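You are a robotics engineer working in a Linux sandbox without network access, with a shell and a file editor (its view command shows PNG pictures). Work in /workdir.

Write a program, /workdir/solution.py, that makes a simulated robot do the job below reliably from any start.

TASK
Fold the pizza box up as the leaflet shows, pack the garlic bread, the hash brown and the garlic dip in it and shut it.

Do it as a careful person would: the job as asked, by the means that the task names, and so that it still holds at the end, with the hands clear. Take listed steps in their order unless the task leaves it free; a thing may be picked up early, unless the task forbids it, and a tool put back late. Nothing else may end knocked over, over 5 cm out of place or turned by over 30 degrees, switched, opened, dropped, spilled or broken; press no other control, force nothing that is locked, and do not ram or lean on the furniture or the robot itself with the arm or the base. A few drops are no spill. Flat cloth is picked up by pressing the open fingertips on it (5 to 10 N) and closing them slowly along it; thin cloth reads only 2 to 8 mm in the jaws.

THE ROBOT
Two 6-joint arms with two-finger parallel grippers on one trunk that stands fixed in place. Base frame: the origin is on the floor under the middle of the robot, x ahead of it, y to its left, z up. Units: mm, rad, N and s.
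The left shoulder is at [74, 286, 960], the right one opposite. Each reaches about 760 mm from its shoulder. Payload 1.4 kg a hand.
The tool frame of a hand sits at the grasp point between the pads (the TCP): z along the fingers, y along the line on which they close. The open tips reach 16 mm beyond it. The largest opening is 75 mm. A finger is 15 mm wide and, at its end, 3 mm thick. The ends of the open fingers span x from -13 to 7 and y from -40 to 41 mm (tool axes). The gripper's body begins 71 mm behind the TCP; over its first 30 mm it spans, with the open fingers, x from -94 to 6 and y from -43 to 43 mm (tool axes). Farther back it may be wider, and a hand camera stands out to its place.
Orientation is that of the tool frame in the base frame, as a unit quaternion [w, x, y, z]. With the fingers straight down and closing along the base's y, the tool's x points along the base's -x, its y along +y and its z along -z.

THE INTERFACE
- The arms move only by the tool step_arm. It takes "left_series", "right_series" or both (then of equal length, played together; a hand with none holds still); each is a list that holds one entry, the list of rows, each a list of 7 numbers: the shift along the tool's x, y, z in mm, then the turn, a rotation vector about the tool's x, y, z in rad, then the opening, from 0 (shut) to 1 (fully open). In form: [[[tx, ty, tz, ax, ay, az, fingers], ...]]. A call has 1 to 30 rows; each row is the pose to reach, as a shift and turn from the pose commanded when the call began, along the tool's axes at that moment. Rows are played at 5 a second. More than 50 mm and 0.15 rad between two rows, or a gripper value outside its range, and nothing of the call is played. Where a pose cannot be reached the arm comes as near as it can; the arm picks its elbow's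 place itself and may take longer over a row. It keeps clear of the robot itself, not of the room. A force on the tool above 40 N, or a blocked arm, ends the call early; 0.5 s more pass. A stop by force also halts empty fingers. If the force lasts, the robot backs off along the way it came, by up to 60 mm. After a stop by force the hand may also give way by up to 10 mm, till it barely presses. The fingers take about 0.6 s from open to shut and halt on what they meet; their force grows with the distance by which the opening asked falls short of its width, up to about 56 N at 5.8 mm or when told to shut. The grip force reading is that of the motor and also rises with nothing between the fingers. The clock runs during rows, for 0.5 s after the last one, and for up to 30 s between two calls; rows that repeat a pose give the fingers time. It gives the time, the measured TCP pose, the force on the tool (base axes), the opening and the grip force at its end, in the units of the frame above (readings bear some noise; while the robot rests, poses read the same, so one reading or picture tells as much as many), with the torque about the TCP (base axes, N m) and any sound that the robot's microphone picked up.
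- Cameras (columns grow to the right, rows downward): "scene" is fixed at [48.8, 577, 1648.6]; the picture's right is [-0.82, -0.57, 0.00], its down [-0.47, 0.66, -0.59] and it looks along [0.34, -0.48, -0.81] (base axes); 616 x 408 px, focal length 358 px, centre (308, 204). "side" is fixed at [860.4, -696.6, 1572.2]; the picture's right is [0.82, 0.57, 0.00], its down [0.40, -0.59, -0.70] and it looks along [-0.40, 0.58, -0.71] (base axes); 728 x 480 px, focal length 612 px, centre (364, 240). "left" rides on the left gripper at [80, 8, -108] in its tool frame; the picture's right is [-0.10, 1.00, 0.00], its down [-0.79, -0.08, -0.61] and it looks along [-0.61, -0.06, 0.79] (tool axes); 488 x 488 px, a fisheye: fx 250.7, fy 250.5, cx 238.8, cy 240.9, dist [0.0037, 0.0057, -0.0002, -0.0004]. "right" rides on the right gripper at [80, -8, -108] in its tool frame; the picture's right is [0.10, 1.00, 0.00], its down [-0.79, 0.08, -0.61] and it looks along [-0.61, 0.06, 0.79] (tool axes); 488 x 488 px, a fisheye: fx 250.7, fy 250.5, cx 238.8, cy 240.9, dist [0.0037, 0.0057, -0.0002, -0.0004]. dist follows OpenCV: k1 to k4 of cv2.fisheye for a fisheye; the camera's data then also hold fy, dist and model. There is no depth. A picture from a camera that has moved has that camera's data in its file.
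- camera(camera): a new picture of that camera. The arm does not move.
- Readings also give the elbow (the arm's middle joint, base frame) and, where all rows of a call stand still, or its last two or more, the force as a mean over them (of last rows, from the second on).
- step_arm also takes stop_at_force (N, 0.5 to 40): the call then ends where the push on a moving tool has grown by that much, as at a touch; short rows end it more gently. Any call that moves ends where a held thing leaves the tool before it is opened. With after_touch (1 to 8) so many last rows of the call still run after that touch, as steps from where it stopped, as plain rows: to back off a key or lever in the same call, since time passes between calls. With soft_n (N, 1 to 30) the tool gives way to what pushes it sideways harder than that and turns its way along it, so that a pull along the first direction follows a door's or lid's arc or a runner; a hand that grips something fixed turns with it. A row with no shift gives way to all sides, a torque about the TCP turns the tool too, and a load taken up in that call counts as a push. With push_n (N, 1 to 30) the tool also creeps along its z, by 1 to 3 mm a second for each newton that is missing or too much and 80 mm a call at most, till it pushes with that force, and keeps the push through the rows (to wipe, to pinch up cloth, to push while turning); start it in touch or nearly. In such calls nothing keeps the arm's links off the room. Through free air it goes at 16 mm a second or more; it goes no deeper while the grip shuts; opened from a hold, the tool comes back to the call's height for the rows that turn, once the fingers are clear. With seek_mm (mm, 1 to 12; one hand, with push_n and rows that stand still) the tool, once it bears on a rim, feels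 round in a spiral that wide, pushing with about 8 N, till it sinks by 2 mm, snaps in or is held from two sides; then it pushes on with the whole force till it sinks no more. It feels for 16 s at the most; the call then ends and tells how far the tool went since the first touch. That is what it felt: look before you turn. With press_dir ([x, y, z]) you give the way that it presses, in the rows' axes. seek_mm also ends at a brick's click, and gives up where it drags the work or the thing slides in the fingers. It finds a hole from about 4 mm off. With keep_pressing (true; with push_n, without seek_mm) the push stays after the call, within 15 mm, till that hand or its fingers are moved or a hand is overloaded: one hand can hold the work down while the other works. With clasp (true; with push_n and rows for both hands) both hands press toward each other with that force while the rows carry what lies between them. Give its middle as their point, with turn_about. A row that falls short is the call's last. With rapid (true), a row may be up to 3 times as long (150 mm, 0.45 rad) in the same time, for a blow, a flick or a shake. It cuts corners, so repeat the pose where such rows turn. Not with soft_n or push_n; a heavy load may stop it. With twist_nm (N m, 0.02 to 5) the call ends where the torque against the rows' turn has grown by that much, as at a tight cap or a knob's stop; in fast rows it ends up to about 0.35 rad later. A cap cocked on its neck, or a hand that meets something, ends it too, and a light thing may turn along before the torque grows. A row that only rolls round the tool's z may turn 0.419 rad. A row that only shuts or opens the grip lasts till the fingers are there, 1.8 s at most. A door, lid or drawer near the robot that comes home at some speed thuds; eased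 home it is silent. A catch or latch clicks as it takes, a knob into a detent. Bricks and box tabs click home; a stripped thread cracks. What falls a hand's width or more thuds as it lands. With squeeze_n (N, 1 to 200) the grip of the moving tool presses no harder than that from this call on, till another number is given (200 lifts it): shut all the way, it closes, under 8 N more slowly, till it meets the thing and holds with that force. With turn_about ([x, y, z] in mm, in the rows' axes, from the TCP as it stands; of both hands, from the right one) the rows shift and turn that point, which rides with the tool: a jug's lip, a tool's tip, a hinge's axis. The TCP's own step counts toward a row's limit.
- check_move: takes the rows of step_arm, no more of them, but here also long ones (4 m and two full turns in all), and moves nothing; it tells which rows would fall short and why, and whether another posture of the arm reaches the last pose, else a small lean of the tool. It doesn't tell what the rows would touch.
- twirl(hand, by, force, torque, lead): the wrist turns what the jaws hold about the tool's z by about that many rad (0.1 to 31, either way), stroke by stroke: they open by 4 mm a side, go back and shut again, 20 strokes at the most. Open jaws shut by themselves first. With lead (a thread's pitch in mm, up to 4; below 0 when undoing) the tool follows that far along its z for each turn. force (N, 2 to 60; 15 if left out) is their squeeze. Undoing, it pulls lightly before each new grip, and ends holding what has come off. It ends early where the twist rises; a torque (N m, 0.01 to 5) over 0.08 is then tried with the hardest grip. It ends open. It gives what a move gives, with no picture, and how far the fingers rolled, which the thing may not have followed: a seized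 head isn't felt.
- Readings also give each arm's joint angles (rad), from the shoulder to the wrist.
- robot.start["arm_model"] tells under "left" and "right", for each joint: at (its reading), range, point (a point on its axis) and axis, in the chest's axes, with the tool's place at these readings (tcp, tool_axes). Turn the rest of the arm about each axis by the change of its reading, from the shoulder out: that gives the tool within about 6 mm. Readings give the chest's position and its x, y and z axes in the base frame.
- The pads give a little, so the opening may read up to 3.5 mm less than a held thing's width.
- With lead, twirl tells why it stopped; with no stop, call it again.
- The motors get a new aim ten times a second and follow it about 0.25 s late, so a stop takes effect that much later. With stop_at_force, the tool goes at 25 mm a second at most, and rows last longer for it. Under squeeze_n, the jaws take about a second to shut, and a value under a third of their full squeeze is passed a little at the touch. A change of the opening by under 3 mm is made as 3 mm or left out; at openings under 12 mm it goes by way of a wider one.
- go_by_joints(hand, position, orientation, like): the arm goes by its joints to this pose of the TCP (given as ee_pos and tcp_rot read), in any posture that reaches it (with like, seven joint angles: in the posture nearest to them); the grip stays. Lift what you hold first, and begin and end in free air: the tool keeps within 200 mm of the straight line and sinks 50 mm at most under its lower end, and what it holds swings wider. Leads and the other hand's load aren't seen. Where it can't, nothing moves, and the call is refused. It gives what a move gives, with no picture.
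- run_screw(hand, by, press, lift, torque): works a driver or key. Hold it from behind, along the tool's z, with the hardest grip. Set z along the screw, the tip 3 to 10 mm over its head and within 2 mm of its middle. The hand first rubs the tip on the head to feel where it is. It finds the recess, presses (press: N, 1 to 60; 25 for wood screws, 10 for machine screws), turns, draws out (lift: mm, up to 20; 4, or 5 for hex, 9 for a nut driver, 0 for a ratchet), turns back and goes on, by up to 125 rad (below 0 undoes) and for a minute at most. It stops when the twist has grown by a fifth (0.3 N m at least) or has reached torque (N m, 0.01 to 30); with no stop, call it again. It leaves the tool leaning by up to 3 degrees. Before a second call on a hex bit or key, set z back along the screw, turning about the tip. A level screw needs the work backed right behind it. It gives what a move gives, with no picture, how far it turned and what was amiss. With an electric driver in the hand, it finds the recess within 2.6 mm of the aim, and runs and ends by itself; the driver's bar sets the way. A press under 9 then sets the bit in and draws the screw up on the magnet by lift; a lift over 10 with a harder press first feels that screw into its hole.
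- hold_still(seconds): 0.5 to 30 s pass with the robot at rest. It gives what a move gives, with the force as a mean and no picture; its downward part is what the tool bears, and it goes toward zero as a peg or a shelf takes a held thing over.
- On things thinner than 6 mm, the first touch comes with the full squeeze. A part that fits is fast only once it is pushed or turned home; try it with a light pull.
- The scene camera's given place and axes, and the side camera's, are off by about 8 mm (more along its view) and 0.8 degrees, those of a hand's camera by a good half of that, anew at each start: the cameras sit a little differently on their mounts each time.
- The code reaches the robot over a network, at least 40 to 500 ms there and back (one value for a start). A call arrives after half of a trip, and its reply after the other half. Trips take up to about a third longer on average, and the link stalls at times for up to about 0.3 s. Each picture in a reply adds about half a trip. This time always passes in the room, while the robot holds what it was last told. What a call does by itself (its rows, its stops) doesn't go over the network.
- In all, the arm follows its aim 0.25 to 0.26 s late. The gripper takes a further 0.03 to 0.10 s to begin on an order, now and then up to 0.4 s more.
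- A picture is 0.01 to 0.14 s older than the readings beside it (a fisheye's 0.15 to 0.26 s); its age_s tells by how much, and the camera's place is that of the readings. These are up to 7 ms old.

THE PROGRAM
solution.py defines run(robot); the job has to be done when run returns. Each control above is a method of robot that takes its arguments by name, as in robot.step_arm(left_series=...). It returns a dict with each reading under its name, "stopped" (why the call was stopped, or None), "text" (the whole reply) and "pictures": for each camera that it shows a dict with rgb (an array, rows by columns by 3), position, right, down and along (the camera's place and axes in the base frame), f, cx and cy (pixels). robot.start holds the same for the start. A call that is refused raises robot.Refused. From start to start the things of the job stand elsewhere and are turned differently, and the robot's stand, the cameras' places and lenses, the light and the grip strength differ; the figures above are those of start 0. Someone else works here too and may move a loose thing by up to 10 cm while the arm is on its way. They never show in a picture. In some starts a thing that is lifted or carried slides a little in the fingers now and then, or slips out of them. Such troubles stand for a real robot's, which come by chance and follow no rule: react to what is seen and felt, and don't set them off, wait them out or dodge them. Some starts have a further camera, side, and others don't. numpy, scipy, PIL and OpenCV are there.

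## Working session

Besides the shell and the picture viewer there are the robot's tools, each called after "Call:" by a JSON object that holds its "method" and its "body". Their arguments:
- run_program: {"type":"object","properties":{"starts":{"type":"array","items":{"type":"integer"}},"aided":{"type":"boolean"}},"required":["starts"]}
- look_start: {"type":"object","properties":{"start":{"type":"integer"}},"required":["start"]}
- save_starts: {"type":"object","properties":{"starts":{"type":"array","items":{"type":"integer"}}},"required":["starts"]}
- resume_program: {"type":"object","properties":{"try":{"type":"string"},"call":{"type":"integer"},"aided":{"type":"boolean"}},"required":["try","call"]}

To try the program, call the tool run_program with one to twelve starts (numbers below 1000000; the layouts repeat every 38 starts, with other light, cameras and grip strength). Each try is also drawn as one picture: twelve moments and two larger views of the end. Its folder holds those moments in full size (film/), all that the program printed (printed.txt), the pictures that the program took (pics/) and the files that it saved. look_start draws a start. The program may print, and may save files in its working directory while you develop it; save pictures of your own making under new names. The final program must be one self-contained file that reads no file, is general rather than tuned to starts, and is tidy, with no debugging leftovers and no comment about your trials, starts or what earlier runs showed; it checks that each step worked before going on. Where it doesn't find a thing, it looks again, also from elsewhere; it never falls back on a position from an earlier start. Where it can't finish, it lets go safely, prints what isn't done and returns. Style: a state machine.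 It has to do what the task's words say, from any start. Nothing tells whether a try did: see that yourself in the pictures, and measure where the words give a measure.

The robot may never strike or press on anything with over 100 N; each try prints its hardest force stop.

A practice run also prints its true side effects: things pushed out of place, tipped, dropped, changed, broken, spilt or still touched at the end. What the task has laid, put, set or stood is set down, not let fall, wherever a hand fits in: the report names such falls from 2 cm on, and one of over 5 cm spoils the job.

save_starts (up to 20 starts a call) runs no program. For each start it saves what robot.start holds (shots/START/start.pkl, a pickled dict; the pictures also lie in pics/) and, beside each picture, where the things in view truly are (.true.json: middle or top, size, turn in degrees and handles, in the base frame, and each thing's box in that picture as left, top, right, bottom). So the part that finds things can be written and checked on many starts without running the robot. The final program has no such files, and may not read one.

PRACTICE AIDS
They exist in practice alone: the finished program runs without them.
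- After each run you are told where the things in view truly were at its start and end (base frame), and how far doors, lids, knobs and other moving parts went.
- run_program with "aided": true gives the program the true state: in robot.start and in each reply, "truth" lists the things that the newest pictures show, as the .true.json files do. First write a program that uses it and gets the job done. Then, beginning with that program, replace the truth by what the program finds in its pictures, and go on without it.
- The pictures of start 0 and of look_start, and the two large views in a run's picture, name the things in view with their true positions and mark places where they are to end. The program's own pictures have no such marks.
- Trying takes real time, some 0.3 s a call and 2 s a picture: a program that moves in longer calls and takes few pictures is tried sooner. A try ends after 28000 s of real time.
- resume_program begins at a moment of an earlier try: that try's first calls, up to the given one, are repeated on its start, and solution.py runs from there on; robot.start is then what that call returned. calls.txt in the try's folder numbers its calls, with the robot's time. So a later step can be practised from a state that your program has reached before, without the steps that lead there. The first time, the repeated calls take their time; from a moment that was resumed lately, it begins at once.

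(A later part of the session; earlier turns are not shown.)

```bash
cd /workdir && cat src/l_*.py src/m_*.py
```

```text
# --------------------------------------------------------------------------
# The lid, the food, and shutting the box
# --------------------------------------------------------------------------

class RaiseBack(Bend):
    """The tray is tipped over onto its back wall while the lid lies on the table, which leaves the lid raised."""

    panel, lying, station, touching, spot = 'floor', 'back', at(370, 185, -15), tuple(PANELS), (0, 150, 0)
    opening, widths, press = 36, ROLLED, 2
    options = choices(top={88: 0, 84: 2, 80: 4, 72: 8}, u={50: 0, 0: 1}, lean={25: 0, 12: 1},
                      slide=slides((30, -215, 15), (30, -165, 15), (60, -215, 15), (0, -215, 15), (60, -165, 25)))

    def done(self):
        return self.angle('back') > 15

    def course(self, place, top, u, lean, slide):
        flat = self.scene(place, {'back': 0.0})
        return (at_tip([u, -103.2, 23], tool_axes([sind(lean), 0, -cosd(lean)], -X)),
                [flat, self.scene(place + at(*slide), {'back': top}), flat])

    def outcome(self, keys):
        return {'back': 0.32 * keys[1].folds['back'], 'lid': 7.0, 'back ear-': 83.0, 'back ear+': 83.0}


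class FoldWing(Bend):
    """The left hand holds the box with its lid toward the right hand, which turns a wing up from the lid's end."""

    hand, touching = 'right', ('back', 'lid', 'flap', 'wing-', 'wing+')
    opening, leaving, hover, setting = 50, 24, 75, 10
    options = choices(top={157: 0, 153: 4}, slant={10: 0, 20: 2})

    def __init__(self, hands, end):
        super().__init__(hands)
        self.panel, self.sign = 'wing' + end, SIGNS[end]
        self.spot = self.sign * 60, 280, 60
        self.station = at(400, 215, -213, 20) if end == '-' else at(415, 215, -197, 20)

    def done(self):
        return self.angle(self.panel) > 84

    def run(self):
        if self.hands.grip is None:
            raise Failed('the box is not held')
        super().run()

    def course(self, place, top, slant):
        grip = pinch((self.sign * (WING_U + 27), 331), (-self.sign * sind(slant), -cosd(slant)), -self.sign)
        return grip, [self.scene(place, {self.panel: angle}) for angle in (self.angle(self.panel), top, 0.6 * top)]

    def outcome(self, keys):
        return {self.panel: 0.586 * keys[1].folds[self.panel], 'lid': self.angle('lid') + 1}


class FoldFlap(Bend):
    """The flap is left a little short of square, so that it will wedge against the front wall."""

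    panel, station, touching, spot = 'flap', at(365, 145, -15), FoldWing.touching, (0, 320, 100)
    opening, leaving, setting = 56, 40, 6
    options = choices(slant={50: 0, 70: 0, 90: 0}, u={0: 0, -40: 1}, flip=EITHER_WAY, first={20: 0, 0: 0},
                      lower={0: 0, 8: 2, 16: 5})

    def done(self):
        return self.angle('flap') > 68 or self.angle('back') + self.angle('lid') > 164

    def course(self, place, slant, u, flip, first, lower):
        back = self.angle('back')
        steps = (back, max(first, self.angle('flap'))), (back - lower, 132), (back, KEEPS * 132)
        return (pinch((u, FLAP_V + 16), (cosd(slant), -sind(slant)), flip),
                [self.scene(place, {'back': wall, 'flap': flap}) for wall, flap in steps])

    def outcome(self, keys):
        return {'flap': 78.0, 'back': self.angle('back'), 'lid': self.angle('lid')}


class Shut(Step):
    """The left hand pushes the lid over.  The right holds the rim at a slant, and the flap slides in on its finger."""

    station, touching, spot = at(365, 145, -15), tuple(PANELS), (0, -40, 50)
    options = choices(flip={-1: 0, 1: 3}, lean={24: 0, 12: 1, 0: 2})
    #          the lid's fold, how far from its crease it is pushed, the fingers' slope
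    LOWERING = [(22, 162, 48), (30, 153, 50), (38, 144, 52), (46, 135, 54), (54, 126, 56), (62, 118, 58), (70, 110, 60)]
    SHUT = {'back': 88.0, 'lid': 93.0, 'flap': 86.0, 'back ear-': 89.0, 'back ear+': 89.0}
    SPRUNG = [dict(zip(('back', 'lid', 'flap'), folds))
              for folds in ((52.0, 54.0, 62.0), (70.0, 57.0, 62.0), (88.0, 60.0, 62.0), (88.0, 80.0, 88.0))]

    def done(self):
        return self.angle('back') + self.angle('lid') > 175

    def ajar(self):
        return self.angle('back') + self.angle('lid') > 164

    @staticmethod
    def pusher(box, lean, back, lid, far, slope, force=2.0):
        """The shut fingers on the outside of the lid."""
        panel = box @ panel_pose('lid', {'back': back, 'lid': lid})
        axes = box[:3, :3] @ tool_axes(turn(Y, -lean) @ [0, -cosd(slope), -sind(slope)], -X)
        off, rest = max(0, slope - back - lid + 9), FLAP_V - LID_V - far + 1.5
        tip = apply(panel, [-35, LID_V + far + rest * (1 - cosd(off)), -2.5 - rest * sind(off)])
        return Stop(at_tip(tip, axes), 0, force * panel[:3, 2])

    @staticmethod
    def guide(box, flip):
        return box @ at_tip([0, -101.3, 41.3], tool_axes([0, sind(30), -cosd(30)], flip * X))

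    def course(self):
        back, lid = self.angle('back'), self.angle('lid')
        rising = [(mix(back, 88, k), mix(lid, max(lid, 16), k), 186 - 16 * k, 68 - 20 * k)
                  for k in np.linspace(0, 1, 7)]
        return rising + rising[-1:] + [(90, *stage) for stage in self.LOWERING if stage[0] > lid]

    def moments(self, place, flip, lean):
        box = placed(place)
        moments = [self.moment(self.pusher(box, lean, back, lid, *more).tool, 0, box,
                               self.folds({'back': back, 'lid': lid}))
                   for back, lid, *more in self.course()[::2] + [(90, 90, 106, 60)]]
        if self.ajar():
            return moments[-1:]
        return moments + [self.moment(pose(25 * box[:3, 1]) @ moments[0].tool, 0, box)] + [
            self.moment(backed(self.guide(box, flip), back), 36, box, None, apply(box, RIM), 'right', FRONT_PARTS)
            for back in (0, 60, 100)]

    def lower(self, flip, lean):
        """Brings the lid down till the flap is behind the front wall."""
        hands, right = self.hands, partial(self.hands.trace, 'right', gripping=False)
        self.approach(backed(self.guide(self.belief.box(), flip), 60), 36, 'right')
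        box = self.belief.box()
        guide = self.guide(box, flip)
        right([Stop(guide, pace=20), Stop(guide), Stop(guide, 24, rows=2), Stop(guide, 0)], squeeze_n=14)
        hands.expect_width('right', 10.5, 21, 'rim')
        right([Stop(guide, push=1.5 * box[:3, 1] - 7 * Z, rows=3)])
        stages = self.course() + [(90, lid, 106, 60, 3) for lid in (73, 76, 78, 80, 82, 84, 84, 84)]
        stops = [self.pusher(box, lean, *stage) for stage in stages]
        hands.travel('left', pose(25 * box[:3, 1]) @ stops[0].tool, 0)
        self.begin(self.SHUT)
        hands.trace('left', stops, gripping=False)
        loose = pose(-2 * box[:3, 1]) @ hands.tool('right')
        right([Stop(loose, rows=2), Stop(loose, hands.width('right') + 7, rows=2), Stop(backed(loose, 25), rows=2),
               Stop(backed(loose, 100), 36)])

    def act(self, flip, lean):
        hands, ajar = self.hands, self.ajar()
        hands.park('left')
        if ajar:
            self.approach(raised(self.pusher(self.belief.box(), lean, 90, 90, 106, 60).tool, 70), 0)
            self.begin(self.SHUT)
        else:
            self.lower(flip, lean)
        stops = [self.pusher(self.belief.box(), lean, 90, lid, 106, 60, force)
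                 for lid, force in ((87, 4), (90, 5), (90, 10), (90, 10))]
        hands.trace('left', stops, gripping=False)
        hands.wait(20 if ajar else 6)
        pressing = stops[-1].tool
        hands.trace('left', [Stop(raised(pressing, 25), rows=2), Stop(raised(pressing, 90))], gripping=False)
        hands.park('left')
        self.review(self.belief.place(), 5.0, self.SPRUNG, 'scene' if ajar else 'right')
        if not self.done():
            raise Failed('the lid has not stayed shut')

    def recover(self):
        for hand in HANDS[::-1]:
            self.hands.let_go(hand)
        self.hands.park(*HANDS)
        self.review(self.belief.place(), 6.0, self.SPRUNG if self.after else (), 'scene')


class Align(Shut):
    """Brings the empty box to where it can be shut."""

    ready = False

    def done(self):
        return self.ready

    def act(self, **option):
        self.ready = True


class Pack(Step):
    """Sets a food down at a free slot in the box."""

    hand, attempts = 'right', 6
    SLOTS = list(itertools.product((-42, 42, 0), (47, -40, 5)))
    DETOURS = [0 * X] + [far * turn(Z, angle) @ X for far in (70, 130) for angle in range(0, 360, 30)]

    def __init__(self, hands, name):
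        super().__init__(hands)
        self.name, self.food = name, FOODS[name]

    def done(self):
        return self.name in self.room.packed

    def other_foods(self):
        """Their points, on the table and in the box."""
        foods = {**self.room.foods, **{name: self.belief.box() @ where for name, where in self.room.packed.items()}}
        return np.vstack([TRUNK[:1]] + [food_cloud(FOODS[name], foods[name]) for name in foods if name != self.name])

    def obstacles(self):
        return np.vstack([self.room.fixed[self.room.fixed[:, 2] > BOARD_TOP + 4], self.other_foods()])

    def ways(self):
        """The grips and slots to choose from."""
        food, others = self.food, cKDTree(apply(inverse(self.belief.box()), self.other_foods()))
        free = [slot for slot in dict.fromkeys([food.slot, *self.SLOTS]) if abs(slot[1]) + food.length / 2 < 90 and
                others.query(food_cloud(food, pose([*slot, CARD], turn(Z, 90))))[0].min() > 12]
        if food.length > food.width:
            spins = {whole + off: abs(off) / 2 for off in (0, -14, 14, -27, 27) for whole in (0, 180)}
            turns = {90: 0, 75: 1, 105: 1, 60: 3}
        else:
            spins, turns = dict.fromkeys(range(0, 360, 20), 0), {90: 0, 70: 0, 110: 0, 50: 0.5, 30: 1}
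        return choices(spin=spins, tilt={22: 0, 12: 1, 30: 1, 0: 2, 38: 2, 45: 4}, cant={0: 0, -5: 2, 5: 2, -9: 5, 9: 5},
                       shift={0: 0, -18: 3, -26: 6} if food.length > 90 else {0: 0}, laid=turns,
                       slot=dict(zip(free, (0, 14, 16))))

    def tools(self, box, spin, tilt, cant, shift, laid, slot):
        """The tool where it takes the food and where it sets it down, and the food's pose there."""
        low = 4 + 4 * sind(tilt) + 25 * abs(sind(cant))
        grip = at_tip([shift + (7 - low / 2) * sind(tilt) / cosd(tilt), 0, low],
                      turn(X, cant) @ turn(Y, -tilt) @ tool_axes(-Z, -X))
        goal, spun = box @ pose([*slot, CARD], turn(Z, laid)), pose(axes=turn(Z, spin))
        return self.room.foods[self.name] @ spun @ grip, goal @ grip, goal @ inverse(spun)

    def moments(self, place, **option):
        box = placed(place)
        take, put, _ = self.tools(box, **option)
        return [self.moment(raised(tool, lift), width, box)
                for tool, width in ((take, 70), (put, self.food.width + 12)) for lift in (0, 67)]

    def run(self):
        if self.name not in self.room.foods:
            locate_foods(self.hands, [self.name])
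        if not self.done():
            self.options = self.ways()
            super().run()

    def route(self, take, put):
        """The poses through which the food is carried: over the table and, where there is room, round other food."""
        chain, box, cloud = self.hands.chains['right'], self.belief.box(), self.obstacles()
        held = apply(inverse(take), food_cloud(self.food, self.room.foods[self.name]))[::3]
        below = [(cKDTree(points[:, :2]), weight) for points, weight in
                 ((self.other_foods(), 8), (box_cloud(box, self.belief.folds, ('floor',)), 3))]

        def cost(a, b):
            tools = list(map(chain.sweep(a, b), np.linspace(0, 1, 3 + int(gap(a, b)[0] / 30))))
            if self.hands.margin([self.moment(tool, self.food.width, box) for tool in tools], 0, cloud) <= 0:
                return np.inf
            spots = [apply(tool, held)[:, :2] for tool in tools]
            risks = [30 * (spot[:, 0].mean() < self.room.edge + 25) +
                     sum(weight for tree, weight in below if tree.query(spot)[0].min() < 12) for spot in spots]
            return np.linalg.norm(np.diff(np.mean(spots, 1), axis=0), axis=1).sum() * (1 + np.mean(risks))

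        start, end = raised(take, 56), raised(put, 63)
        outs = [(cost(start, via), via) for via in (pose(shift) @ start for shift in self.DETOURS)]
        ins = [(cost(via, end), via) for via in (pose(-far * box[:3, 1]) @ end for far in (0, 110, 190))]
        (_, out), (_, into) = min(itertools.product(outs, ins),
                                  key=lambda pair: pair[0][0] + pair[1][0] + cost(pair[0][1], pair[1][1]))
        return [start, out, into, end, end]

    def spy(self, expected):
        """Looks whether the food is where it is expected; it is forgotten unless it is seen.

        The hand's camera looks at a slant, so it tells little of how far off the food is.
        """
        view = self.hands.view(self.hands.picture('right'))
        found = sight_food(self.hands, view, self.name, expected[:2, 3], 36)
        if found is None:
            raise Moved(f'the {self.name} is not where it was')
        sight, shift = unit((found - view[1])[:3, 3] * [1, 1, 0]), (found - expected)[:3, 3]
        turned = (heading(found) - heading(expected) + 90) % 180 - 90 if self.food.length > self.food.width else 0
        if np.linalg.norm(shift) > 18 or abs(turned) > 12:
            raise Moved(f'the {self.name} has moved')
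        where = pose(found[:3, 3] - 0.65 * (shift @ sight) * sight, turn(Z, heading(expected) + turned))
        self.room.note_food(self.name, where, self.belief.box())

    def act(self, **option):
        hands, width = self.hands, self.food.width
        hands.travel('right', raised(self.tools(self.belief.box(), **option)[0], 60))
        self.spy(self.room.foods[self.name])
        take, put, _ = self.tools(self.belief.box(), **option)
        hands.trace('right', [Stop(take, pace=20), Stop(take), Stop(take, width + 12), Stop(take, 0)], squeeze_n=5)
        self.holds()
        hands.trace('right', [Stop(tool, pace=24, swing=True) for tool in self.route(take, put)])
        self.holds()
        if not hands.look('right'):
            hands.look('scene')
        _, put, laid = self.tools(self.belief.box(), **option)
        hands.trace('right', [Stop(raised(put, 63)), Stop(raised(put, 2), pace=20), Stop(raised(put, 2)),
                              Stop(raised(put, 2), width + 12, rows=2), Stop(raised(put, 65), pace=25),
                              Stop(raised(put, 65), OPEN, rows=2)])
        self.spy(laid)

    def holds(self):
        self.hands.expect_width('right', self.food.width - 16, self.food.width + 14, self.name)

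    def recover(self):
        self.room.note_food(self.name)
        super().recover()


# --------------------------------------------------------------------------
# The survey, and the job as a state machine
# --------------------------------------------------------------------------

def sight_food(hands, view, name, middle, reach):
    """Looks for a food in one view: in the box, on the board or on the table.  Notes and gives its pose, or None."""
    room, box, foot = hands.room, hands.belief.box(), BOARD_TOP
    for _ in range(2):
        where, score = find_food(view, FOODS[name], foot, middle, reach)
        middle, reach = where[:2, 3], 24
        if (np.abs(apply(inverse(box), where[:3, 3])[:2]) < 100).all():
            foot = TABLE + CARD
        elif room.board is not None and (np.abs(apply(inverse(room.board), where[:3, 3])) > BOARD.max(0))[:2].any():
            foot = TABLE
    where = where if score > 0.58 else None
    room.note_food(name, where, box)
    return where


def locate_foods(hands, names):
    """Looks from above with the right hand, then with the fixed cameras, till all these foods are seen."""
    def views():
        for y in (-250, -120, -380, hands.belief.place()[1]):
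            yield from map(hands.view, hands.tour('right', np.array([420, y, TABLE]), [(250, 0, 22, 0)]))
        hands.park('right')
        yield from (hands.view(hands.picture(camera)) for camera in hands.fixed)

    hands.park('left')
    for view in views():
        names = [name for name in names if sight_food(hands, view, name, (480, -130), 380) is None]
        if not names:
            return
    raise Failed(f'the {" and the ".join(names)} cannot be found')


class Survey(Step):
    """Finds the blank and what stands round it, and measures the arms and cameras against the blank."""

    attempts, finished = 3, False

    def done(self):
        return self.finished

    def find_blank(self, pictures):
        found = [find_box(self.hands.view(picture), {}, at(420, 150), (200, 250, 60)) for picture in pictures]
        place, score = max(found, key=lambda result: result[1])
        self.belief.expect_box(place, 15)
        return score > 0.5

    def measure(self, hand, spot):
        """Gives the pictures that were taken on the way."""
        pictures, seen = [], 0
        for picture in self.hands.tour(hand, apply(self.belief.box(), spot)):
            if hand not in self.hands.mounted:
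                self.hands.fit_mount(picture)
            seen += self.hands.recognise(picture)
            pictures.append(picture)
        if seen < 2:
            raise Failed(f'the {hand} hand does not see the blank')
        return pictures

    def run(self):
        hands, room = self.hands, self.room
        pictures = [hands.picture(camera) for camera in (*HANDS, *hands.fixed)]
        for picture in pictures[:2]:
            hands.fit_mount(picture)
        if not self.find_blank(pictures):
            hands.park(*HANDS)
            if not self.find_blank([hands.picture(camera) for camera in ('left', *hands.fixed)]):
                raise Failed('the blank cannot be found')
        pictures = pictures[:1] + self.measure('left', (0, 0, 0))
        ahead = [*hands.tour('left', np.array([330, 250, TABLE]), [(260, 0, 65, 0)])]
        hands.park(*HANDS)
        fixed = [hands.picture(camera) for camera in hands.fixed]
        for picture in fixed:
            hands.recognise(picture)
        place, score = find_leaflet([hands.view(picture) for picture in ahead + fixed])
        room.leaflet = placed(at(*place)) if score > 0.45 else None
        pictures += fixed + [hands.picture(hand) for hand in HANDS]
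        room.edge = find_table_edge([hands.view(picture) for picture in pictures], self.belief.place()[0] - 120)[0]
        room.update()
        self.measure('right', (-20, -170, 0))
        locate_foods(hands, list(FOODS))
        spots = np.array([where[:2, 3] for where in room.foods.values()])
        row = np.linalg.svd(spots - spots.mean(0))[2][0]
        room.board = placed(at(*spots.mean(0), math.degrees(math.atan2(row[1], row[0]))))
        room.update()
        self.finished = True

    def recover(self):
        self.hands.park(*HANDS)


class Job:
    """The state machine.  A state is left for the next once its step is seen to be done; where the step fails,
    the hands are freed and the machine goes on from the state that is named for that, or from the same."""

    def __init__(self, robot):
        self.robot, self.hands = robot, Hands(robot)
        table = [
            # state, its step, and the state after a failure
            ('survey', Survey),
            ('lift the near ear', partial(LiftEar, end='-')),
            ('start the near side', partial(StartSide, end='-'), 'lift the near ear'),
            ('lift the far ear', partial(LiftEar, end='+')),
            ('start the far side', partial(StartSide, end='+'), 'lift the far ear'),
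            ('fold the far side', partial(FoldSide, end='+'), 'lift the far ear'),
            ('fold the near side', partial(FoldSide, end='-'), 'lift the near ear'),
            ('fold the far front ear', partial(FoldEar, name='front ear+')),
            ('fold the near front ear', partial(FoldEar, name='front ear-')),
            ('fold the far back ear', partial(FoldEar, name='back ear+')),
            ('fold the near back ear', partial(FoldEar, name='back ear-')),
            ('raise the front wall', RaiseFront),
            ('crease the rim', CreaseRim, 'raise the front wall'),
            ('roll the front wall over', RollFront, 'fold the far side'),
            ('press the tabs home', PressRim, 'roll the front wall over'),
            ('raise the back wall', RaiseBack),
            ('take the box up', TakeBox),
            ('fold the first wing', partial(FoldWing, end='-'), 'take the box up'),
            ('fold the second wing', partial(FoldWing, end='+'), 'take the box up'),
            ('put the box down', PutBox),
            ('fold the flap', FoldFlap),
            ('set the box ready', Align),
            *((f'pack the {name}', partial(Pack, name=name)) for name in FOODS),
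            ('shut the lid', Shut, 'fold the flap'),
        ]
        self.states = [state for state, *_ in table]
        self.steps = {state: step(self.hands) for state, step, *_ in table}
        self.after_success = dict(zip(self.states, self.states[1:] + [None]))
        self.after_failure = {state: (*back, state)[0] for state, _, *back in table}
        self.attempts = Counter()

    def advance(self, state):
        """Works at a state once, and gives the next."""
        step = self.steps[state]
        if step.done():
            return self.after_success[state]
        if self.attempts[state] >= step.attempts:
            raise Failed(f'cannot {state}')
        try:
            self.attempts[state] += 1
            step.run()
        except Moved as trouble:
            print(f'{state}: {trouble}')
            self.attempts[state] -= 0.7
        except (Failed, self.robot.Refused) as trouble:
            print(f'{state}: {trouble}')
            self.recover(step)
            return self.after_failure[state]
        return state

    def recover(self, step):
        for _ in range(2):
            with contextlib.suppress(Failed, self.robot.Refused):
                return step.recover()
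        return step.recover()

    def run(self):
        state = self.states[0]
        try:
            while state is not None:
                state = self.advance(state)
            print('The box is folded, packed and shut.')
        except (Failed, self.robot.Refused) as trouble:
            print(f'Giving up: {trouble}.  Not done: ' + ', '.join(self.states[self.states.index(state):]) + '.')
        self.withdraw()

    def withdraw(self):
        hands = self.hands
        with contextlib.suppress(Failed, self.robot.Refused):
            if hands.grip is not None:
                self.steps['put the box down'].act()
        for hand in HANDS[::-1]:
            with contextlib.suppress(Failed, self.robot.Refused):
                hands.park(hand)


def run(robot):
    Job(robot).run()
```

```bash
cd /workdir && cat dev/cmd.py dev/raw.py dev/calls.py; python3 dev/calls.py 074_380 50 66 s-,fe-
```

```text
"""cmd.py run n : commanded joint path of a call vs measured"""
exec(open('/workdir/dev/lib.py').read())
np.set_printoptions(precision=2)
r,s=sys.argv[1].split('_'); D=pickle.load(open(glob.glob(f'/workdir/runs/{r}_start{s}/log.pkl')[0],'rb'))
ch={k:Chain(D['model'][k],np.array([0,0,960.])) for k in HANDS}; C={}
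for e in D['log']:
    for h in HANDS:
        if h+'_series' in e['kw']:
            R=e['reply']; rows=np.array(e['kw'][h+'_series'][0])
            if h not in C: C[h]=read_pose(R,h)@inverse(pose(rows[-1,:3],rotation(rows[-1,3:6])))
            Ts=[C[h]@pose(r[:3],rotation(r[3:6])) for r in rows]; C[h]=read_pose(R,h) if R['stopped'] else Ts[-1]
            if str(e['n']) in sys.argv[2:]:
                for T in Ts: print('  ',T[:3,3].round(),ch[h].solve([T])[0], 'wrist',apply(T,ch[h].wrist).round(), 'low body %.0f'%(apply(T,BODY_CORNERS)[:,2].min()-TABLE))
                print(e['n'],np.array(R[h+'_ee_pos']),np.array(R[h+'_joint angles'])[JOINTS],R[h+'_force'],R[h+'_moment'])
import sys,pickle,glob,numpy as np
np.set_printoptions(suppress=True,precision=2,linewidth=220)
r,s=sys.argv[1].split('_')
D=pickle.load(open(glob.glob(f'/workdir/runs/{r}_start{s}/log.pkl')[0],'rb'))
for e in D['log']:
    if str(e['n']) in sys.argv[2:]:
        h='left' if 'left_series' in e['kw'] else 'right'; R=e['reply']
        print(e['n'],e['state'],np.array(R[h+'_joint angles']),np.array(R[h+'_ee_pos']),np.array(R[h+'_force']),np.array(R[h+'_moment']),'last row',np.array(e['kw'][h+'_series'][0][-1]) if h+'_series' in e['kw'] else '')
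        print('    ',[l for l in R['text'].split('\n') if not l.startswith(('left_','right_','chest','t:'))])
import sys,pickle,glob,numpy as np
np.set_printoptions(suppress=True,precision=1,linewidth=200)
r,s=sys.argv[1].split('_'); a,b=int(sys.argv[2]),int(sys.argv[3])
f=(glob.glob(f'/workdir/runs/{r}_start{s}/log.pkl') or glob.glob(f'/workdir/runs/{r}*/log.pkl'))[0]
TN={'left side':'s-','right side':'s+','left front ear':'fe-','right front ear':'fe+','left back ear':'be-','right back ear':'be+','front wall':'front','wall top':'top','inner wall':'inner','back wall':'back','lid':'lid','lid flap':'flap','left lid wing':'w-','right lid wing':'w+'}
names=sys.argv[4].split(',') if len(sys.argv)>4 else list(TN.values())
for e in pickle.load(open(f,'rb'))['log']:
    if a<=e['n']<=b:
        kw,R,T=e['kw'],e['reply'],e['true']; h='left' if 'left_series' in kw else 'right' if 'right_series' in kw else None
        s=' '.join('%s=%.0f'%(v,T['pizza box '+k]['now']) for k,v in TN.items() if v in names and 'pizza box '+k in T)
        B=T.get('pizza box'); s+=' box %.0f %.0f %.0f %.1f %.0f'%(*B['centre'],B['yaw'],B['tilt']) if B else ''
        print(e['n'],'t%.0f'%R.get('t',0),e['name'],kw.get('camera',''),*((h,len(kw[h+'_series'][0]),np.array(R[h+'_ee_pos']).round(),'w%.1f'%R[h+'_gripper_width'],np.array(R[h+'_force'])) if h else ()),s,'STOP' if R.get('stopped') else '')
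50 t0 camera left s-=-0 fe-=17 box 432 100 742 11.0 0 
51 t99 step_arm  left 5 [434. 101. 828.] w75.1 [ 1.3 -0.8 -0.2] s-=-0 fe-=17 box 432 100 742 11.0 0 
52 t100 hold_still  s-=-0 fe-=17 box 432 100 742 11.0 0 
53 t0 camera left s-=-0 fe-=17 box 432 100 742 11.0 0 
54 t108 step_arm  left 30 [414. 449. 792.] w75.1 [ 1.5 -0.5 -0.4] s-=0 fe-=17 box 412 454 741 -23.0 0 
55 t109 step_arm  left 2 [414. 449. 835.] w75.1 [-0.1 -0.4 -0.4] s-=0 fe-=17 box 412 454 741 -23.0 0 
56 t110 hold_still  s-=0 fe-=17 box 412 454 741 -23.0 0 
57 t0 camera left s-=0 fe-=17 box 412 454 741 -23.0 0 
58 t115 step_arm  left 13 [246. 375. 820.] w66.1 [0.8 0.4 0. ] s-=0 fe-=17 box 412 454 741 -23.0 0 
59 t116 hold_still  s-=0 fe-=17 box 412 454 741 -23.0 0 
60 t0 camera left s-=0 fe-=17 box 412 454 741 -23.0 0 
61 t120 step_arm  left 4 [243. 375. 761.] w41.2 [0.8 0.1 0.8] s-=0 fe-=17 box 412 454 741 -23.0 0 
62 t122 step_arm  left 11 [238. 371. 778.] w41.5 [1.4 0.8 1.4] s-=38 fe-=12 box 387 459 742 -21.0 0 STOP
63 t124 step_arm  left 10 [275. 359. 823.] w71.3 [0.2 0.4 0.2] s-=17 fe-=14 box 388 459 742 -20.0 0 
64 t127 step_arm  left 10 [287. 435. 892.] w75.1 [-0.3  1.1  0.7] s-=17 fe-=14 box 388 459 742 -20.0 0 
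65 t128 hold_still  s-=17 fe-=14 box 388 459 742 -20.0 0 
66 t0 camera left s-=17 fe-=14 box 388 459 742 -20.0 0 
```

```bash
cd /workdir && python3 dev/raw.py 074_380 61 62 63; python3 dev/cmd.py 074_380 62; python3 dev/raw.py 073_341 $(dev/lg 073_341 | grep -n "start the near side #1" | head -1 >/dev/null; echo 60 61 62 63 64); cat src/d_*.py; ls runs/074_start380/ runs/074_start380/film
```

```text
61 start the near side [-0.51  0.34  0.    2.46  0.41  1.59  0.66] [243.4 375.4 761.1] [0.8 0.1 0.8] [-0.03 -0.06 -0.02] last row [-1.58 -2.12 59.45  0.    0.   -0.    0.  ]
     ["left joints allow a turn about the tool's z of: [2.967, -0.873]"]
62 start the near side [-0.23  0.73  0.    1.99  1.07  1.97  1.08] [237.5 371.3 778. ] [1.4 0.8 1.4] [-0.12 -0.16  0.  ] last row [11.73 11.48 -2.44 -0.98 -0.05 -0.04  0.  ]
     ["left joints allow a turn about the tool's z of: [3.316, -0.873]", 'stops so far: 1, the hardest at 40 N', 'stopped in row 8 (left hand): the force on the tool passed its limit at 40 N (the readings are from after the stop); the commanded pose is now the measured one']
63 start the near side [-0.16  0.69  0.    1.8   1.31  1.94  1.14] [275.  358.6 823.4] [0.2 0.4 0.2] [-0.03 -0.03  0.  ] last row [ -0.24   3.85 -60.72   0.    -0.    -0.     0.95]
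     ["left joints allow a turn about the tool's z of: [3.316, -0.873]", 'stops so far: 1, the hardest at 40 N']
   [241. 376. 762.] [-0.45  0.37  2.41  0.49  1.68  0.73] wrist [284. 409. 926.] low body 74
   [240. 376. 765.] [-0.4   0.41  2.34  0.59  1.75  0.8 ] wrist [298. 401. 925.] low body 71
   [239. 375. 767.] [-0.35  0.47  2.27  0.69  1.82  0.86] wrist [312. 393. 921.] low body 67
   [237. 374. 768.] [-0.31  0.54  2.2   0.78  1.87  0.93] wrist [326. 386. 915.] low body 61
   [236. 373. 768.] [-0.27  0.62  2.12  0.88  1.92  1.  ] wrist [338. 378. 907.] low body 54
   [235. 371. 768.] [-0.24  0.71  2.04  0.99  1.96  1.07] wrist [350. 371. 896.] low body 46
   [233. 370. 767.] [-0.21  0.8   1.97  1.09  2.    1.15] wrist [360. 364. 882.] low body 36
   [230. 368. 765.] [-0.19  0.89  1.89  1.19  2.02  1.22] wrist [369. 358. 867.] low body 26
   [227. 367. 764.] [-0.16  0.99  1.81  1.3   2.05  1.29] wrist [375. 352. 851.] low body 16
   [227. 367. 764.] [-0.16  0.99  1.81  1.3   2.05  1.29] wrist [375. 352. 851.] low body 16
   [227. 367. 764.] [-0.16  0.99  1.81  1.3   2.05  1.29] wrist [375. 352. 851.] low body 16
62 [237.5 371.3 778. ] [-0.23  0.73  1.99  1.07  1.97  1.08] [1.4, 0.8, 1.4] [-0.12, -0.16, 0.0]


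# --------------------------------------------------------------------------
# The arms
# --------------------------------------------------------------------------

JOINTS = [0, 1, 3, 4, 5, 6]
OPEN = 75.0
TIP = np.array([2.0, 0, 16.0])
JAW = 0.97                                                        # the opening read, for each mm between the pads
WIDEST = OPEN / JAW
MOTOR_STIFFNESS = np.array([230, 330, 450, 12, 12, 11.0])        # N m a rad, seen in the readings
GEAR_GIVE = np.radians([0.04, 0.04, 0.02, 0.53, 0.7, 0.5])        # rad a N m, not seen in them


class Chain:
    """An arm's six joints: a swivel, three pitch joints, and two that cross in the wrist."""

    def __init__(self, model, chest):
        self.home = np.array(model['at'])[JOINTS]
        self.limits = np.array(model['range'])[JOINTS]
        self.points = np.array(model['point'])[JOINTS] + chest
        self.axes = unit(np.array(model['axis'])[JOINTS])
        self.tool = pose(np.array(model['tcp']) + chest,
                         Rotation.from_matrix(np.array(model['tool_axes']).T).as_matrix())
        wrist = self.points[5] + self.axes[5] * (self.axes[5] @ (self.points[4] - self.points[5]))
        self.wrist = apply(inverse(self.tool), wrist)
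        self.shoulder = np.linalg.norm((self.points[1] - self.points[0])[:2]), self.points[1, 2]
        self.links = np.linalg.norm(np.diff([*self.points[1:4], wrist], axis=0), axis=1)
        angles = self.shape(self.tool[None])[0][0]
        self.signs = np.sign([self.shape(self.forward(self.home + 0.05 * e)[None])[0][0][k] - angles[k]
                              for k, e in enumerate(np.eye(6))])
        self.zero = self.home - self.signs * angles

    def unfold(self, angles):
        """The tool's pose, and each joint's point and axis."""
        link, points, axes = np.eye(4), [], []
        for point, axis, change in zip(self.points, self.axes, angles - self.home):
            points.append(apply(link, point))
            axes.append(link[:3, :3] @ axis)
            link = link @ about(point, rotation(axis * change))
        return link @ self.tool, np.array(points), np.array(axes)

    def forward(self, angles):
        return self.unfold(angles)[0]

    def shape(self, tools):
        """For many tool poses: the joints' plain angles, and shoulder, elbow, neck and wrist."""
        wrist = tools[:, :3, :3] @ self.wrist + tools[:, :3, 3]
        foot = self.points[0] * [1, 1, 0]
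        out = unit((wrist - foot) * [1, 1, 0])
        side = np.cross(Z, out)
        along, camera = tools[:, :3, 2], tools[:, :3, 0]
        pitch = np.arctan2((along * out).sum(1), -along[:, 2])
        yaw = np.arcsin((along * side).sum(1).clip(-1, 1))
        ahead = np.cos(pitch)[:, None] * out + np.sin(pitch)[:, None] * Z
        roll = np.arctan2((np.cross(ahead, along) * camera).sum(1), -(ahead * camera).sum(1))
        neck = wrist + self.links[2] * np.cross(ahead, side)
        shoulder = foot + self.shoulder[0] * out + self.shoulder[1] * Z
        reach, rise = ((neck - shoulder) * out).sum(1), neck[:, 2] - shoulder[:, 2]
        upper, fore = self.links[:2]
        bend = np.arccos(((reach ** 2 + rise ** 2 - upper ** 2 - fore ** 2) / (2 * upper * fore)).clip(-1, 1))
        lift = np.arctan2(rise, reach) + np.arctan2(fore * np.sin(bend), upper + fore * np.cos(bend))
        elbow = shoulder + upper * (np.cos(lift)[:, None] * out + np.sin(lift)[:, None] * Z)
        angles = np.column_stack([np.arctan2(out[:, 1], out[:, 0]), lift, bend, pitch - lift + bend, yaw, roll])
        return angles, np.stack([shoulder, elbow, neck, wrist], 1)

    def solve(self, tools):
        """The joint angles for many tool poses."""
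        return self.zero + self.signs * self.shape(np.asarray(tools))[0]

    def sweep(self, start, goal):
        """The tool's pose at each share of a way on which all joints turn evenly."""
        a, b = self.solve([start, goal])
        return lambda share: self.forward(a + share * (b - a))

    def slack(self, angles):
        """How far (rad) the joints stay from their limits and the elbow from being straight."""
        return np.minimum(angles - self.limits[:, 0] - [0, 0, 0.3, 0, 0.3, 0],
                          self.limits[:, 1] - angles - [0, 0, 0.22, 0, 0.3, 0]).min()

    def torques(self, angles, load):
        """On each joint (N m): from the arm's weight, and from a load (force, moment round the TCP)."""
        tool, points, axes = self.unfold(angles)
        middles = [(points[1] + points[2]) / 2, (points[2] + points[3]) / 2, (points[3] + points[4]) / 2,
                   points[5], apply(tool, [-42, 0, -95])]
        weights = np.triu(np.ones((6, 5)), -1) * [12.8, 9.8, 4.4, 3.9, 6.9]
        levers = (weights[..., None] * (np.array(middles)[None] - points[:, None])).sum(1)
        return ((np.cross(levers, -Z) * axes).sum(1) / 1000,
                ((np.cross(tool[:3, 3] - points, load[:3]) / 1000 + load[3:]) * axes).sum(1))


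FINGER_PROFILE = [(16, -8, 2.0), (0, -23, 4.6), (-11, -30, 6.5), (-30, -46, 14.5), (-50, -80, 23), (-66, -92, 25)]


def finger_offset(width):
    return width / JAW / 2


def hand_hulls(width):
    """Convex pieces of a hand in its tool frame: two fingers, the rail, the motor, the camera's rod."""
    hulls = []
    for sign in (-1, 1):
        finger = np.array([(x, sign * (finger_offset(width) + y), z) for z, back, thick in FINGER_PROFILE
                           for x in (6.0, back) for y in (0, thick)])
        hulls += [finger[:12], finger[8:]]
    for xs, ys, zs in (((-94, 8), (-46, 46), (-92, -62)), ((-76, -12), (-32, 32), (-165, -92)),
                       ((-12, 98), (-18, 18), (-124, -92))):
        hulls.append(np.array([(x, y, z) for x in xs for y in ys for z in zs], float))
    return hulls


def finger_outline():
    """Points on the open fingers' outline as their camera sees it: place, direction, outside, weight."""
    marks = []
    edges = [((6, 1.76, 16), (6, 6.5, -11), Y, 8, 1), ((6, 6.5, -11), (6, 22.6, -50), Y, 10, 1),
             ((6, 0, 16), (6, 1.76, 16), Z, 1, 4),
             ((-10.1, 0, 16), (-23.2, 0, 0), -Y, 6, 1), ((-23.2, 0, 0), (-42.2, 0, -30), -Y, 8, 1)]
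    for flip in ([1, -1, 1], [1, 1, 1]):
        for a, b, outside, count, weight in edges:
            a, b = (np.array([a, b]) + finger_offset(OPEN) * Y) * flip
            marks += [(a + (b - a) * (k + 1) / (count + 1), unit(b - a), outside * flip, weight)
                      for k in range(count)]
    return [np.array(column) for column in zip(*marks)]


def remounted(mount, change):
    return mount @ pose(change[:3], rotation(np.radians(change[3:])))


def fit_mount(picture, mount):
    """How a hand's camera sits off its given place, from the open fingers: change, covariance, or None."""
    places, along, outside, weights = finger_outline()
    spread = np.array([5, 5, 5, 0.3, 0.3, 0.3])

    def pixels(change, points=places):
        return picture.project(apply(inverse(remounted(mount, change)), points))

    change = np.zeros(6)
    normals = unit(pixels(change, places + along) - pixels(change))[:, ::-1] * [1, -1]
    normals *= np.sign((normals * (pixels(change, places + outside) - pixels(change))).sum(1))[:, None]
    rise = np.dstack(np.gradient(gaussian_filter(picture.light, 1.0))[::-1])
    tries = np.mgrid[-15:16, -15:16, -18:19:3].reshape(3, -1).T
    spots = np.rint(picture.project(apply(inverse(mount), places) - tries[:, None])).astype(int)
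    change[:3] = tries[((rise[spots[..., 1], spots[..., 0]] * normals).sum(2).clip(0, 0.15) @ weights).argmax()]
    grey = gaussian_filter(picture.rgb.mean(2), 0.6)
    for reach in (3, 2, 1.5):
        shifts = np.arange(-reach - 1, reach + 1.01, 0.25)
        values = picture.read(grey, pixels(change)[:, None] + shifts[:, None] * normals[:, None])
        steps = values[:, 8:] - values[:, :-8]
        peaks = np.maximum(steps - 0.6 * steps.max(1, keepdims=True), 0) + 1e-9
        found = pixels(change) + (peaks @ shifts[4:-4] / peaks.sum(1))[:, None] * normals
        trust = np.sqrt(weights) * (steps.max(1) > 8) / 0.4
        fit = least_squares(lambda x: np.r_[((pixels(x) - found) * normals).sum(1) * trust, x / spread],
                            change, loss='soft_l1')
        change = fit.x
    if np.mean((np.abs(fit.fun[:-6]) < 2) & (trust > 0)) < 0.75:
        return None
    return change, np.linalg.inv(fit.jac.T @ fit.jac) + np.diag([0.4, 0.1, 1.0, 0, 0, 0])
runs/074_start380/:
calls.txt
film
film.png
log.pkl
log.txt
pics
printed.txt
solution.py

runs/074_start380/film:
00_0s.png
01_11s.png
02_32s.png
03_48s.png
04_69s.png
05_90s.png
06_122s.png
07_155s.png
08_196s.png
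09_243s.png
10_304s.png
11_336s.pngTraceback (most recent call last):
  File "/workdir/dev/raw.py", line 8, in <module>
    print(e['n'],e['state'],np.array(R[h+'_joint angles']),np.array(R[h+'_ee_pos']),np.array(R[h+'_force']),np.array(R[h+'_moment']),'last row',np.array(e['kw'][h+'_series'][0][-1]) if h+'_series' in e['kw'] else '')
                                     ~^^^^^^^^^^^^^^^^^^^
KeyError: 'right_joint angles'
```

View /workdir/runs/074_start380/film/06_122s.png

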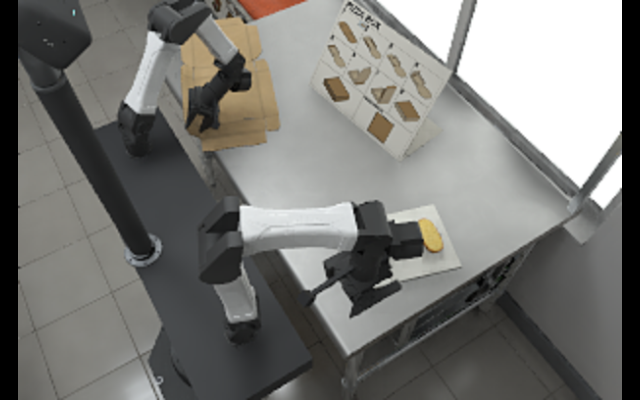

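```bash
cd /workdir && grep -h -A4 "start the near side" runs/07[34]_*/log.txt | head -5; for r in runs/07[0-4]_start*; do n=$(basename $r | sed 's/_start/_/'); echo "$n: $(dev/lg $n 'start the near side' 'lift the far ear' 2>/dev/null | grep -E 'plan StartSide|FAIL|->' | cut -c1-110 | tr '\n' '|' | cut -c1-330)"; done
```

```text
== start the near side #1 @72 t=136
   plan StartSide -1 64 (-60, 0) at [380. 360.   0.   0.] m10 
   plan Drag (0, 0, 3.0) 0 0 0  m10 
   look @75 left ok 0.77 136 [-1.8 -0.4 -0.2] fe- 18/30
   look @78 left ok 0.77 141 [-1.5  0.9 -0.4] fe- 18/30
070_117:    plan StartSide -1 64 (-60, 0) at [420. 450. -24.   0.] m10 4s|   plan StartSide -1 60 (-60, 0)  m10|   -> s-=36 fe-=14 box 411 451 -20 0|
070_98:    plan StartSide 1 60 (-60, 0) at [360. 330.   8.   0.] m3 18s|   plan StartSide 1 60 (-60, 0)  m3|   -> s-=30 fe-=14 box 362 333 9 0|
071_117: 
072_155:    plan StartSide -1 64 (-60, 0) at [420. 450. -24.   0.] m10|   plan StartSide -1 60 (-60, 0)  m10|   -> s-=34 fe-=19 box 416 453 -18 0|
072_176:    plan StartSide -1 64 (-60, 0) at [380. 330.   0.   0.] m10|   plan StartSide -1 64 (-60, 0)  m10|   -> s-=33 fe-=16 box 387 328 -1 0|
072_207:    plan StartSide -1 64 (-60, 0) at [380. 330.   0.   0.] m10|   plan StartSide -1 64 (-60, 0)  m5|   FAIL the left arm stopped: stopped in row 5 (left hand): the held thing left the tool; the commanded pose i|   -> fe-=7 box 347 325 -2 0|   FAIL there is no room for the hands | fe-=7 box 347 325 -2 0|   -> fe-=7 box 347 325 -2 
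072_264:    plan StartSide -1 64 (-60, 0) at [420. 420. -24.   0.] m10|   plan StartSide -1 64 (-60, 0)  m10|   -> s-=36 fe-=15 box 424 419 -21 0|
073_214:    plan StartSide -1 64 (-60, 0) at [380. 360.   0.   0.] m10|   plan StartSide 1 64 (-60, 0)  m6|   -> s-=34 fe-=28 box 378 362 1 0|
073_245:    plan StartSide -1 64 (-60, 0) at [380. 360.   0.   0.] m10|   plan StartSide -1 64 (-60, 0)  m7|   -> s-=33 fe-=21 box 379 353 -1 0|
073_305:    plan StartSide -1 60 (-60, 0)  m6|   -> s-=28 fe-=18 box 409 454 13 0|
073_310:    plan StartSide -1 64 (-60, 0) at [420. 390. -24.   0.] m10|   plan StartSide -1 64 (-60, 0)  m9|   -> s-=36 fe-=14 box 422 391 -21 0|
073_320:    plan StartSide 1 64 (-60, 0) at [380. 420.   0.   0.] m9 5s|   plan StartSide 1 64 (-60, 0)  m8|   -> s-=33 fe-=17 box 387 428 -1 0|
073_327:    plan StartSide -1 60 (-60, 0)  m10|   -> s-=30 fe-=17 box 412 415 6 0|
073_332:    plan StartSide -1 60 (-60, 0) at [420. 390. -24.   0.] m10 11s|   plan StartSide -1 60 (-60, 0)  m10|   -> s-=33 fe-=19 box 417 389 -23 0|
073_333:    plan StartSide -1 60 (-60, 0)  m8|   -> s-=29 fe-=15 box 402 457 22 0|
073_334:    plan StartSide -1 60 (-60, 0)  m10|   -> s-=30 fe-=23 box 441 395 -4 0|
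073_338:    plan StartSide -1 64 (-60, 0) at [380. 330.   0.   0.] m6 3s|   plan StartSide -1 64 (-60, 0)  m6|   -> s-=33 fe-=14 box 394 321 0 0|
073_341:    plan StartSide -1 64 (-60, 0) at [420. 390. -24.   0.] m10|   plan StartSide -1 64 (-60, 0)  m9|   FAIL the left arm stopped: stopped in row 9 (left hand): force at 40 N  | s-=39 fe-=14 box 396 390 -20 0|   -> s-=15 fe-=15 box 397 389 -20 0|   -> s-=11 fe-=30 box 419 338 -2 0|   plan StartSide -1 64 (-60, 0) at [380. 360.   0
073_346:    plan StartSide -1 64 (-60, 0) at [420. 360. -24.   0.] m10|   plan StartSide -1 64 (-60, 0)  m10|   -> s-=35 fe-=22 box 422 361 -23 0|
074_380:    plan StartSide -1 64 (-60, 0) at [420. 450. -24.   0.] m9 7s|   plan StartSide -1 60 (-60, 0)  m10|   FAIL the left arm stopped: stopped in row 8 (left hand): force at 40 N  | s-=38 fe-=12 box 387 459 -21 0|   -> s-=17 fe-=14 box 388 459 -20 0|   -> s-=12 fe-=27 box 410 339 -1 0|   plan StartSide -1 64 (-60, 0) at [420. 450. 
074_382:    plan StartSide -1 60 (-60, 0)  m10|   -> s-=30 fe-=19 box 438 339 -2 0|
074_385:    plan StartSide -1 64 (-60, 0) at [380. 330.   0.   0.] m10|   plan StartSide 1 64 (-60, 0)  m6|   -> s-=34 fe-=14 box 383 327 0 0|
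074_388:    plan StartSide -1 60 (-60, 0) at [420. 360. -24.   0.] m10 8s|   plan StartSide -1 56 (-60, 0)  m9|   -> s-=28 fe-=16 box 405 354 -7 0|
074_391:    plan StartSide -1 64 (-60, 0) at [400. 330.   0.   0.] m10|   plan StartSide -1 64 (-60, 0)  m10|   -> s-=34 fe-=17 box 417 325 -2 0|
074_392:    plan StartSide -1 64 (-60, 0) at [400. 330.   0.   0.] m9|   plan StartSide -1 64 (-60, 0)  m10|   -> s-=33 fe-=15 box 411 321 -1 0|
074_394:    plan StartSide -1 64 (-60, 0) at [420. 360. -24.   0.] m10|   plan StartSide -1 64 (-60, 0)  m10|   -> s-=35 fe-=17 box 417 365 -23 0|
074_400:    plan StartSide -1 60 (-60, 0)  m10|   -> s-=30 fe-=14 box 433 331 -2 0|
074_401:    plan StartSide -1 64 (-60, 0) at [420. 420. -24.   0.] m10|   plan StartSide -1 64 (-60, 0)  m8|   -> s-=34 fe-=14 box 418 431 -19 0|
074_406:    plan StartSide -1 60 (-60, 0) at [420. 420. -24.   0.] m10 17s|   plan StartSide -1 60 (-60, 0)  m10|   FAIL the left arm stopped: stopped in row 11 (left hand): the held thing left the tool; the commanded pose |   -> s-=13 fe-=15 box 364 427 -21 0|   -> s-=13 fe-=27 box 424 341 8 0|   plan StartSide -1 60 (-60, 0) at [420. 3
074_412:    plan StartSide -1 64 (-60, 0) at [400. 330.   0.   0.] m10|   plan StartSide -1 64 (-60, 0)  m8|   -> s-=33 fe-=16 box 411 325 0 0|
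074_413:    plan StartSide -1 64 (-60, 0) at [380. 360.   0.   0.] m9|   plan StartSide -1 64 (-60, 0)  m7|   -> s-=34 fe-=14 box 383 355 -1 0|
```

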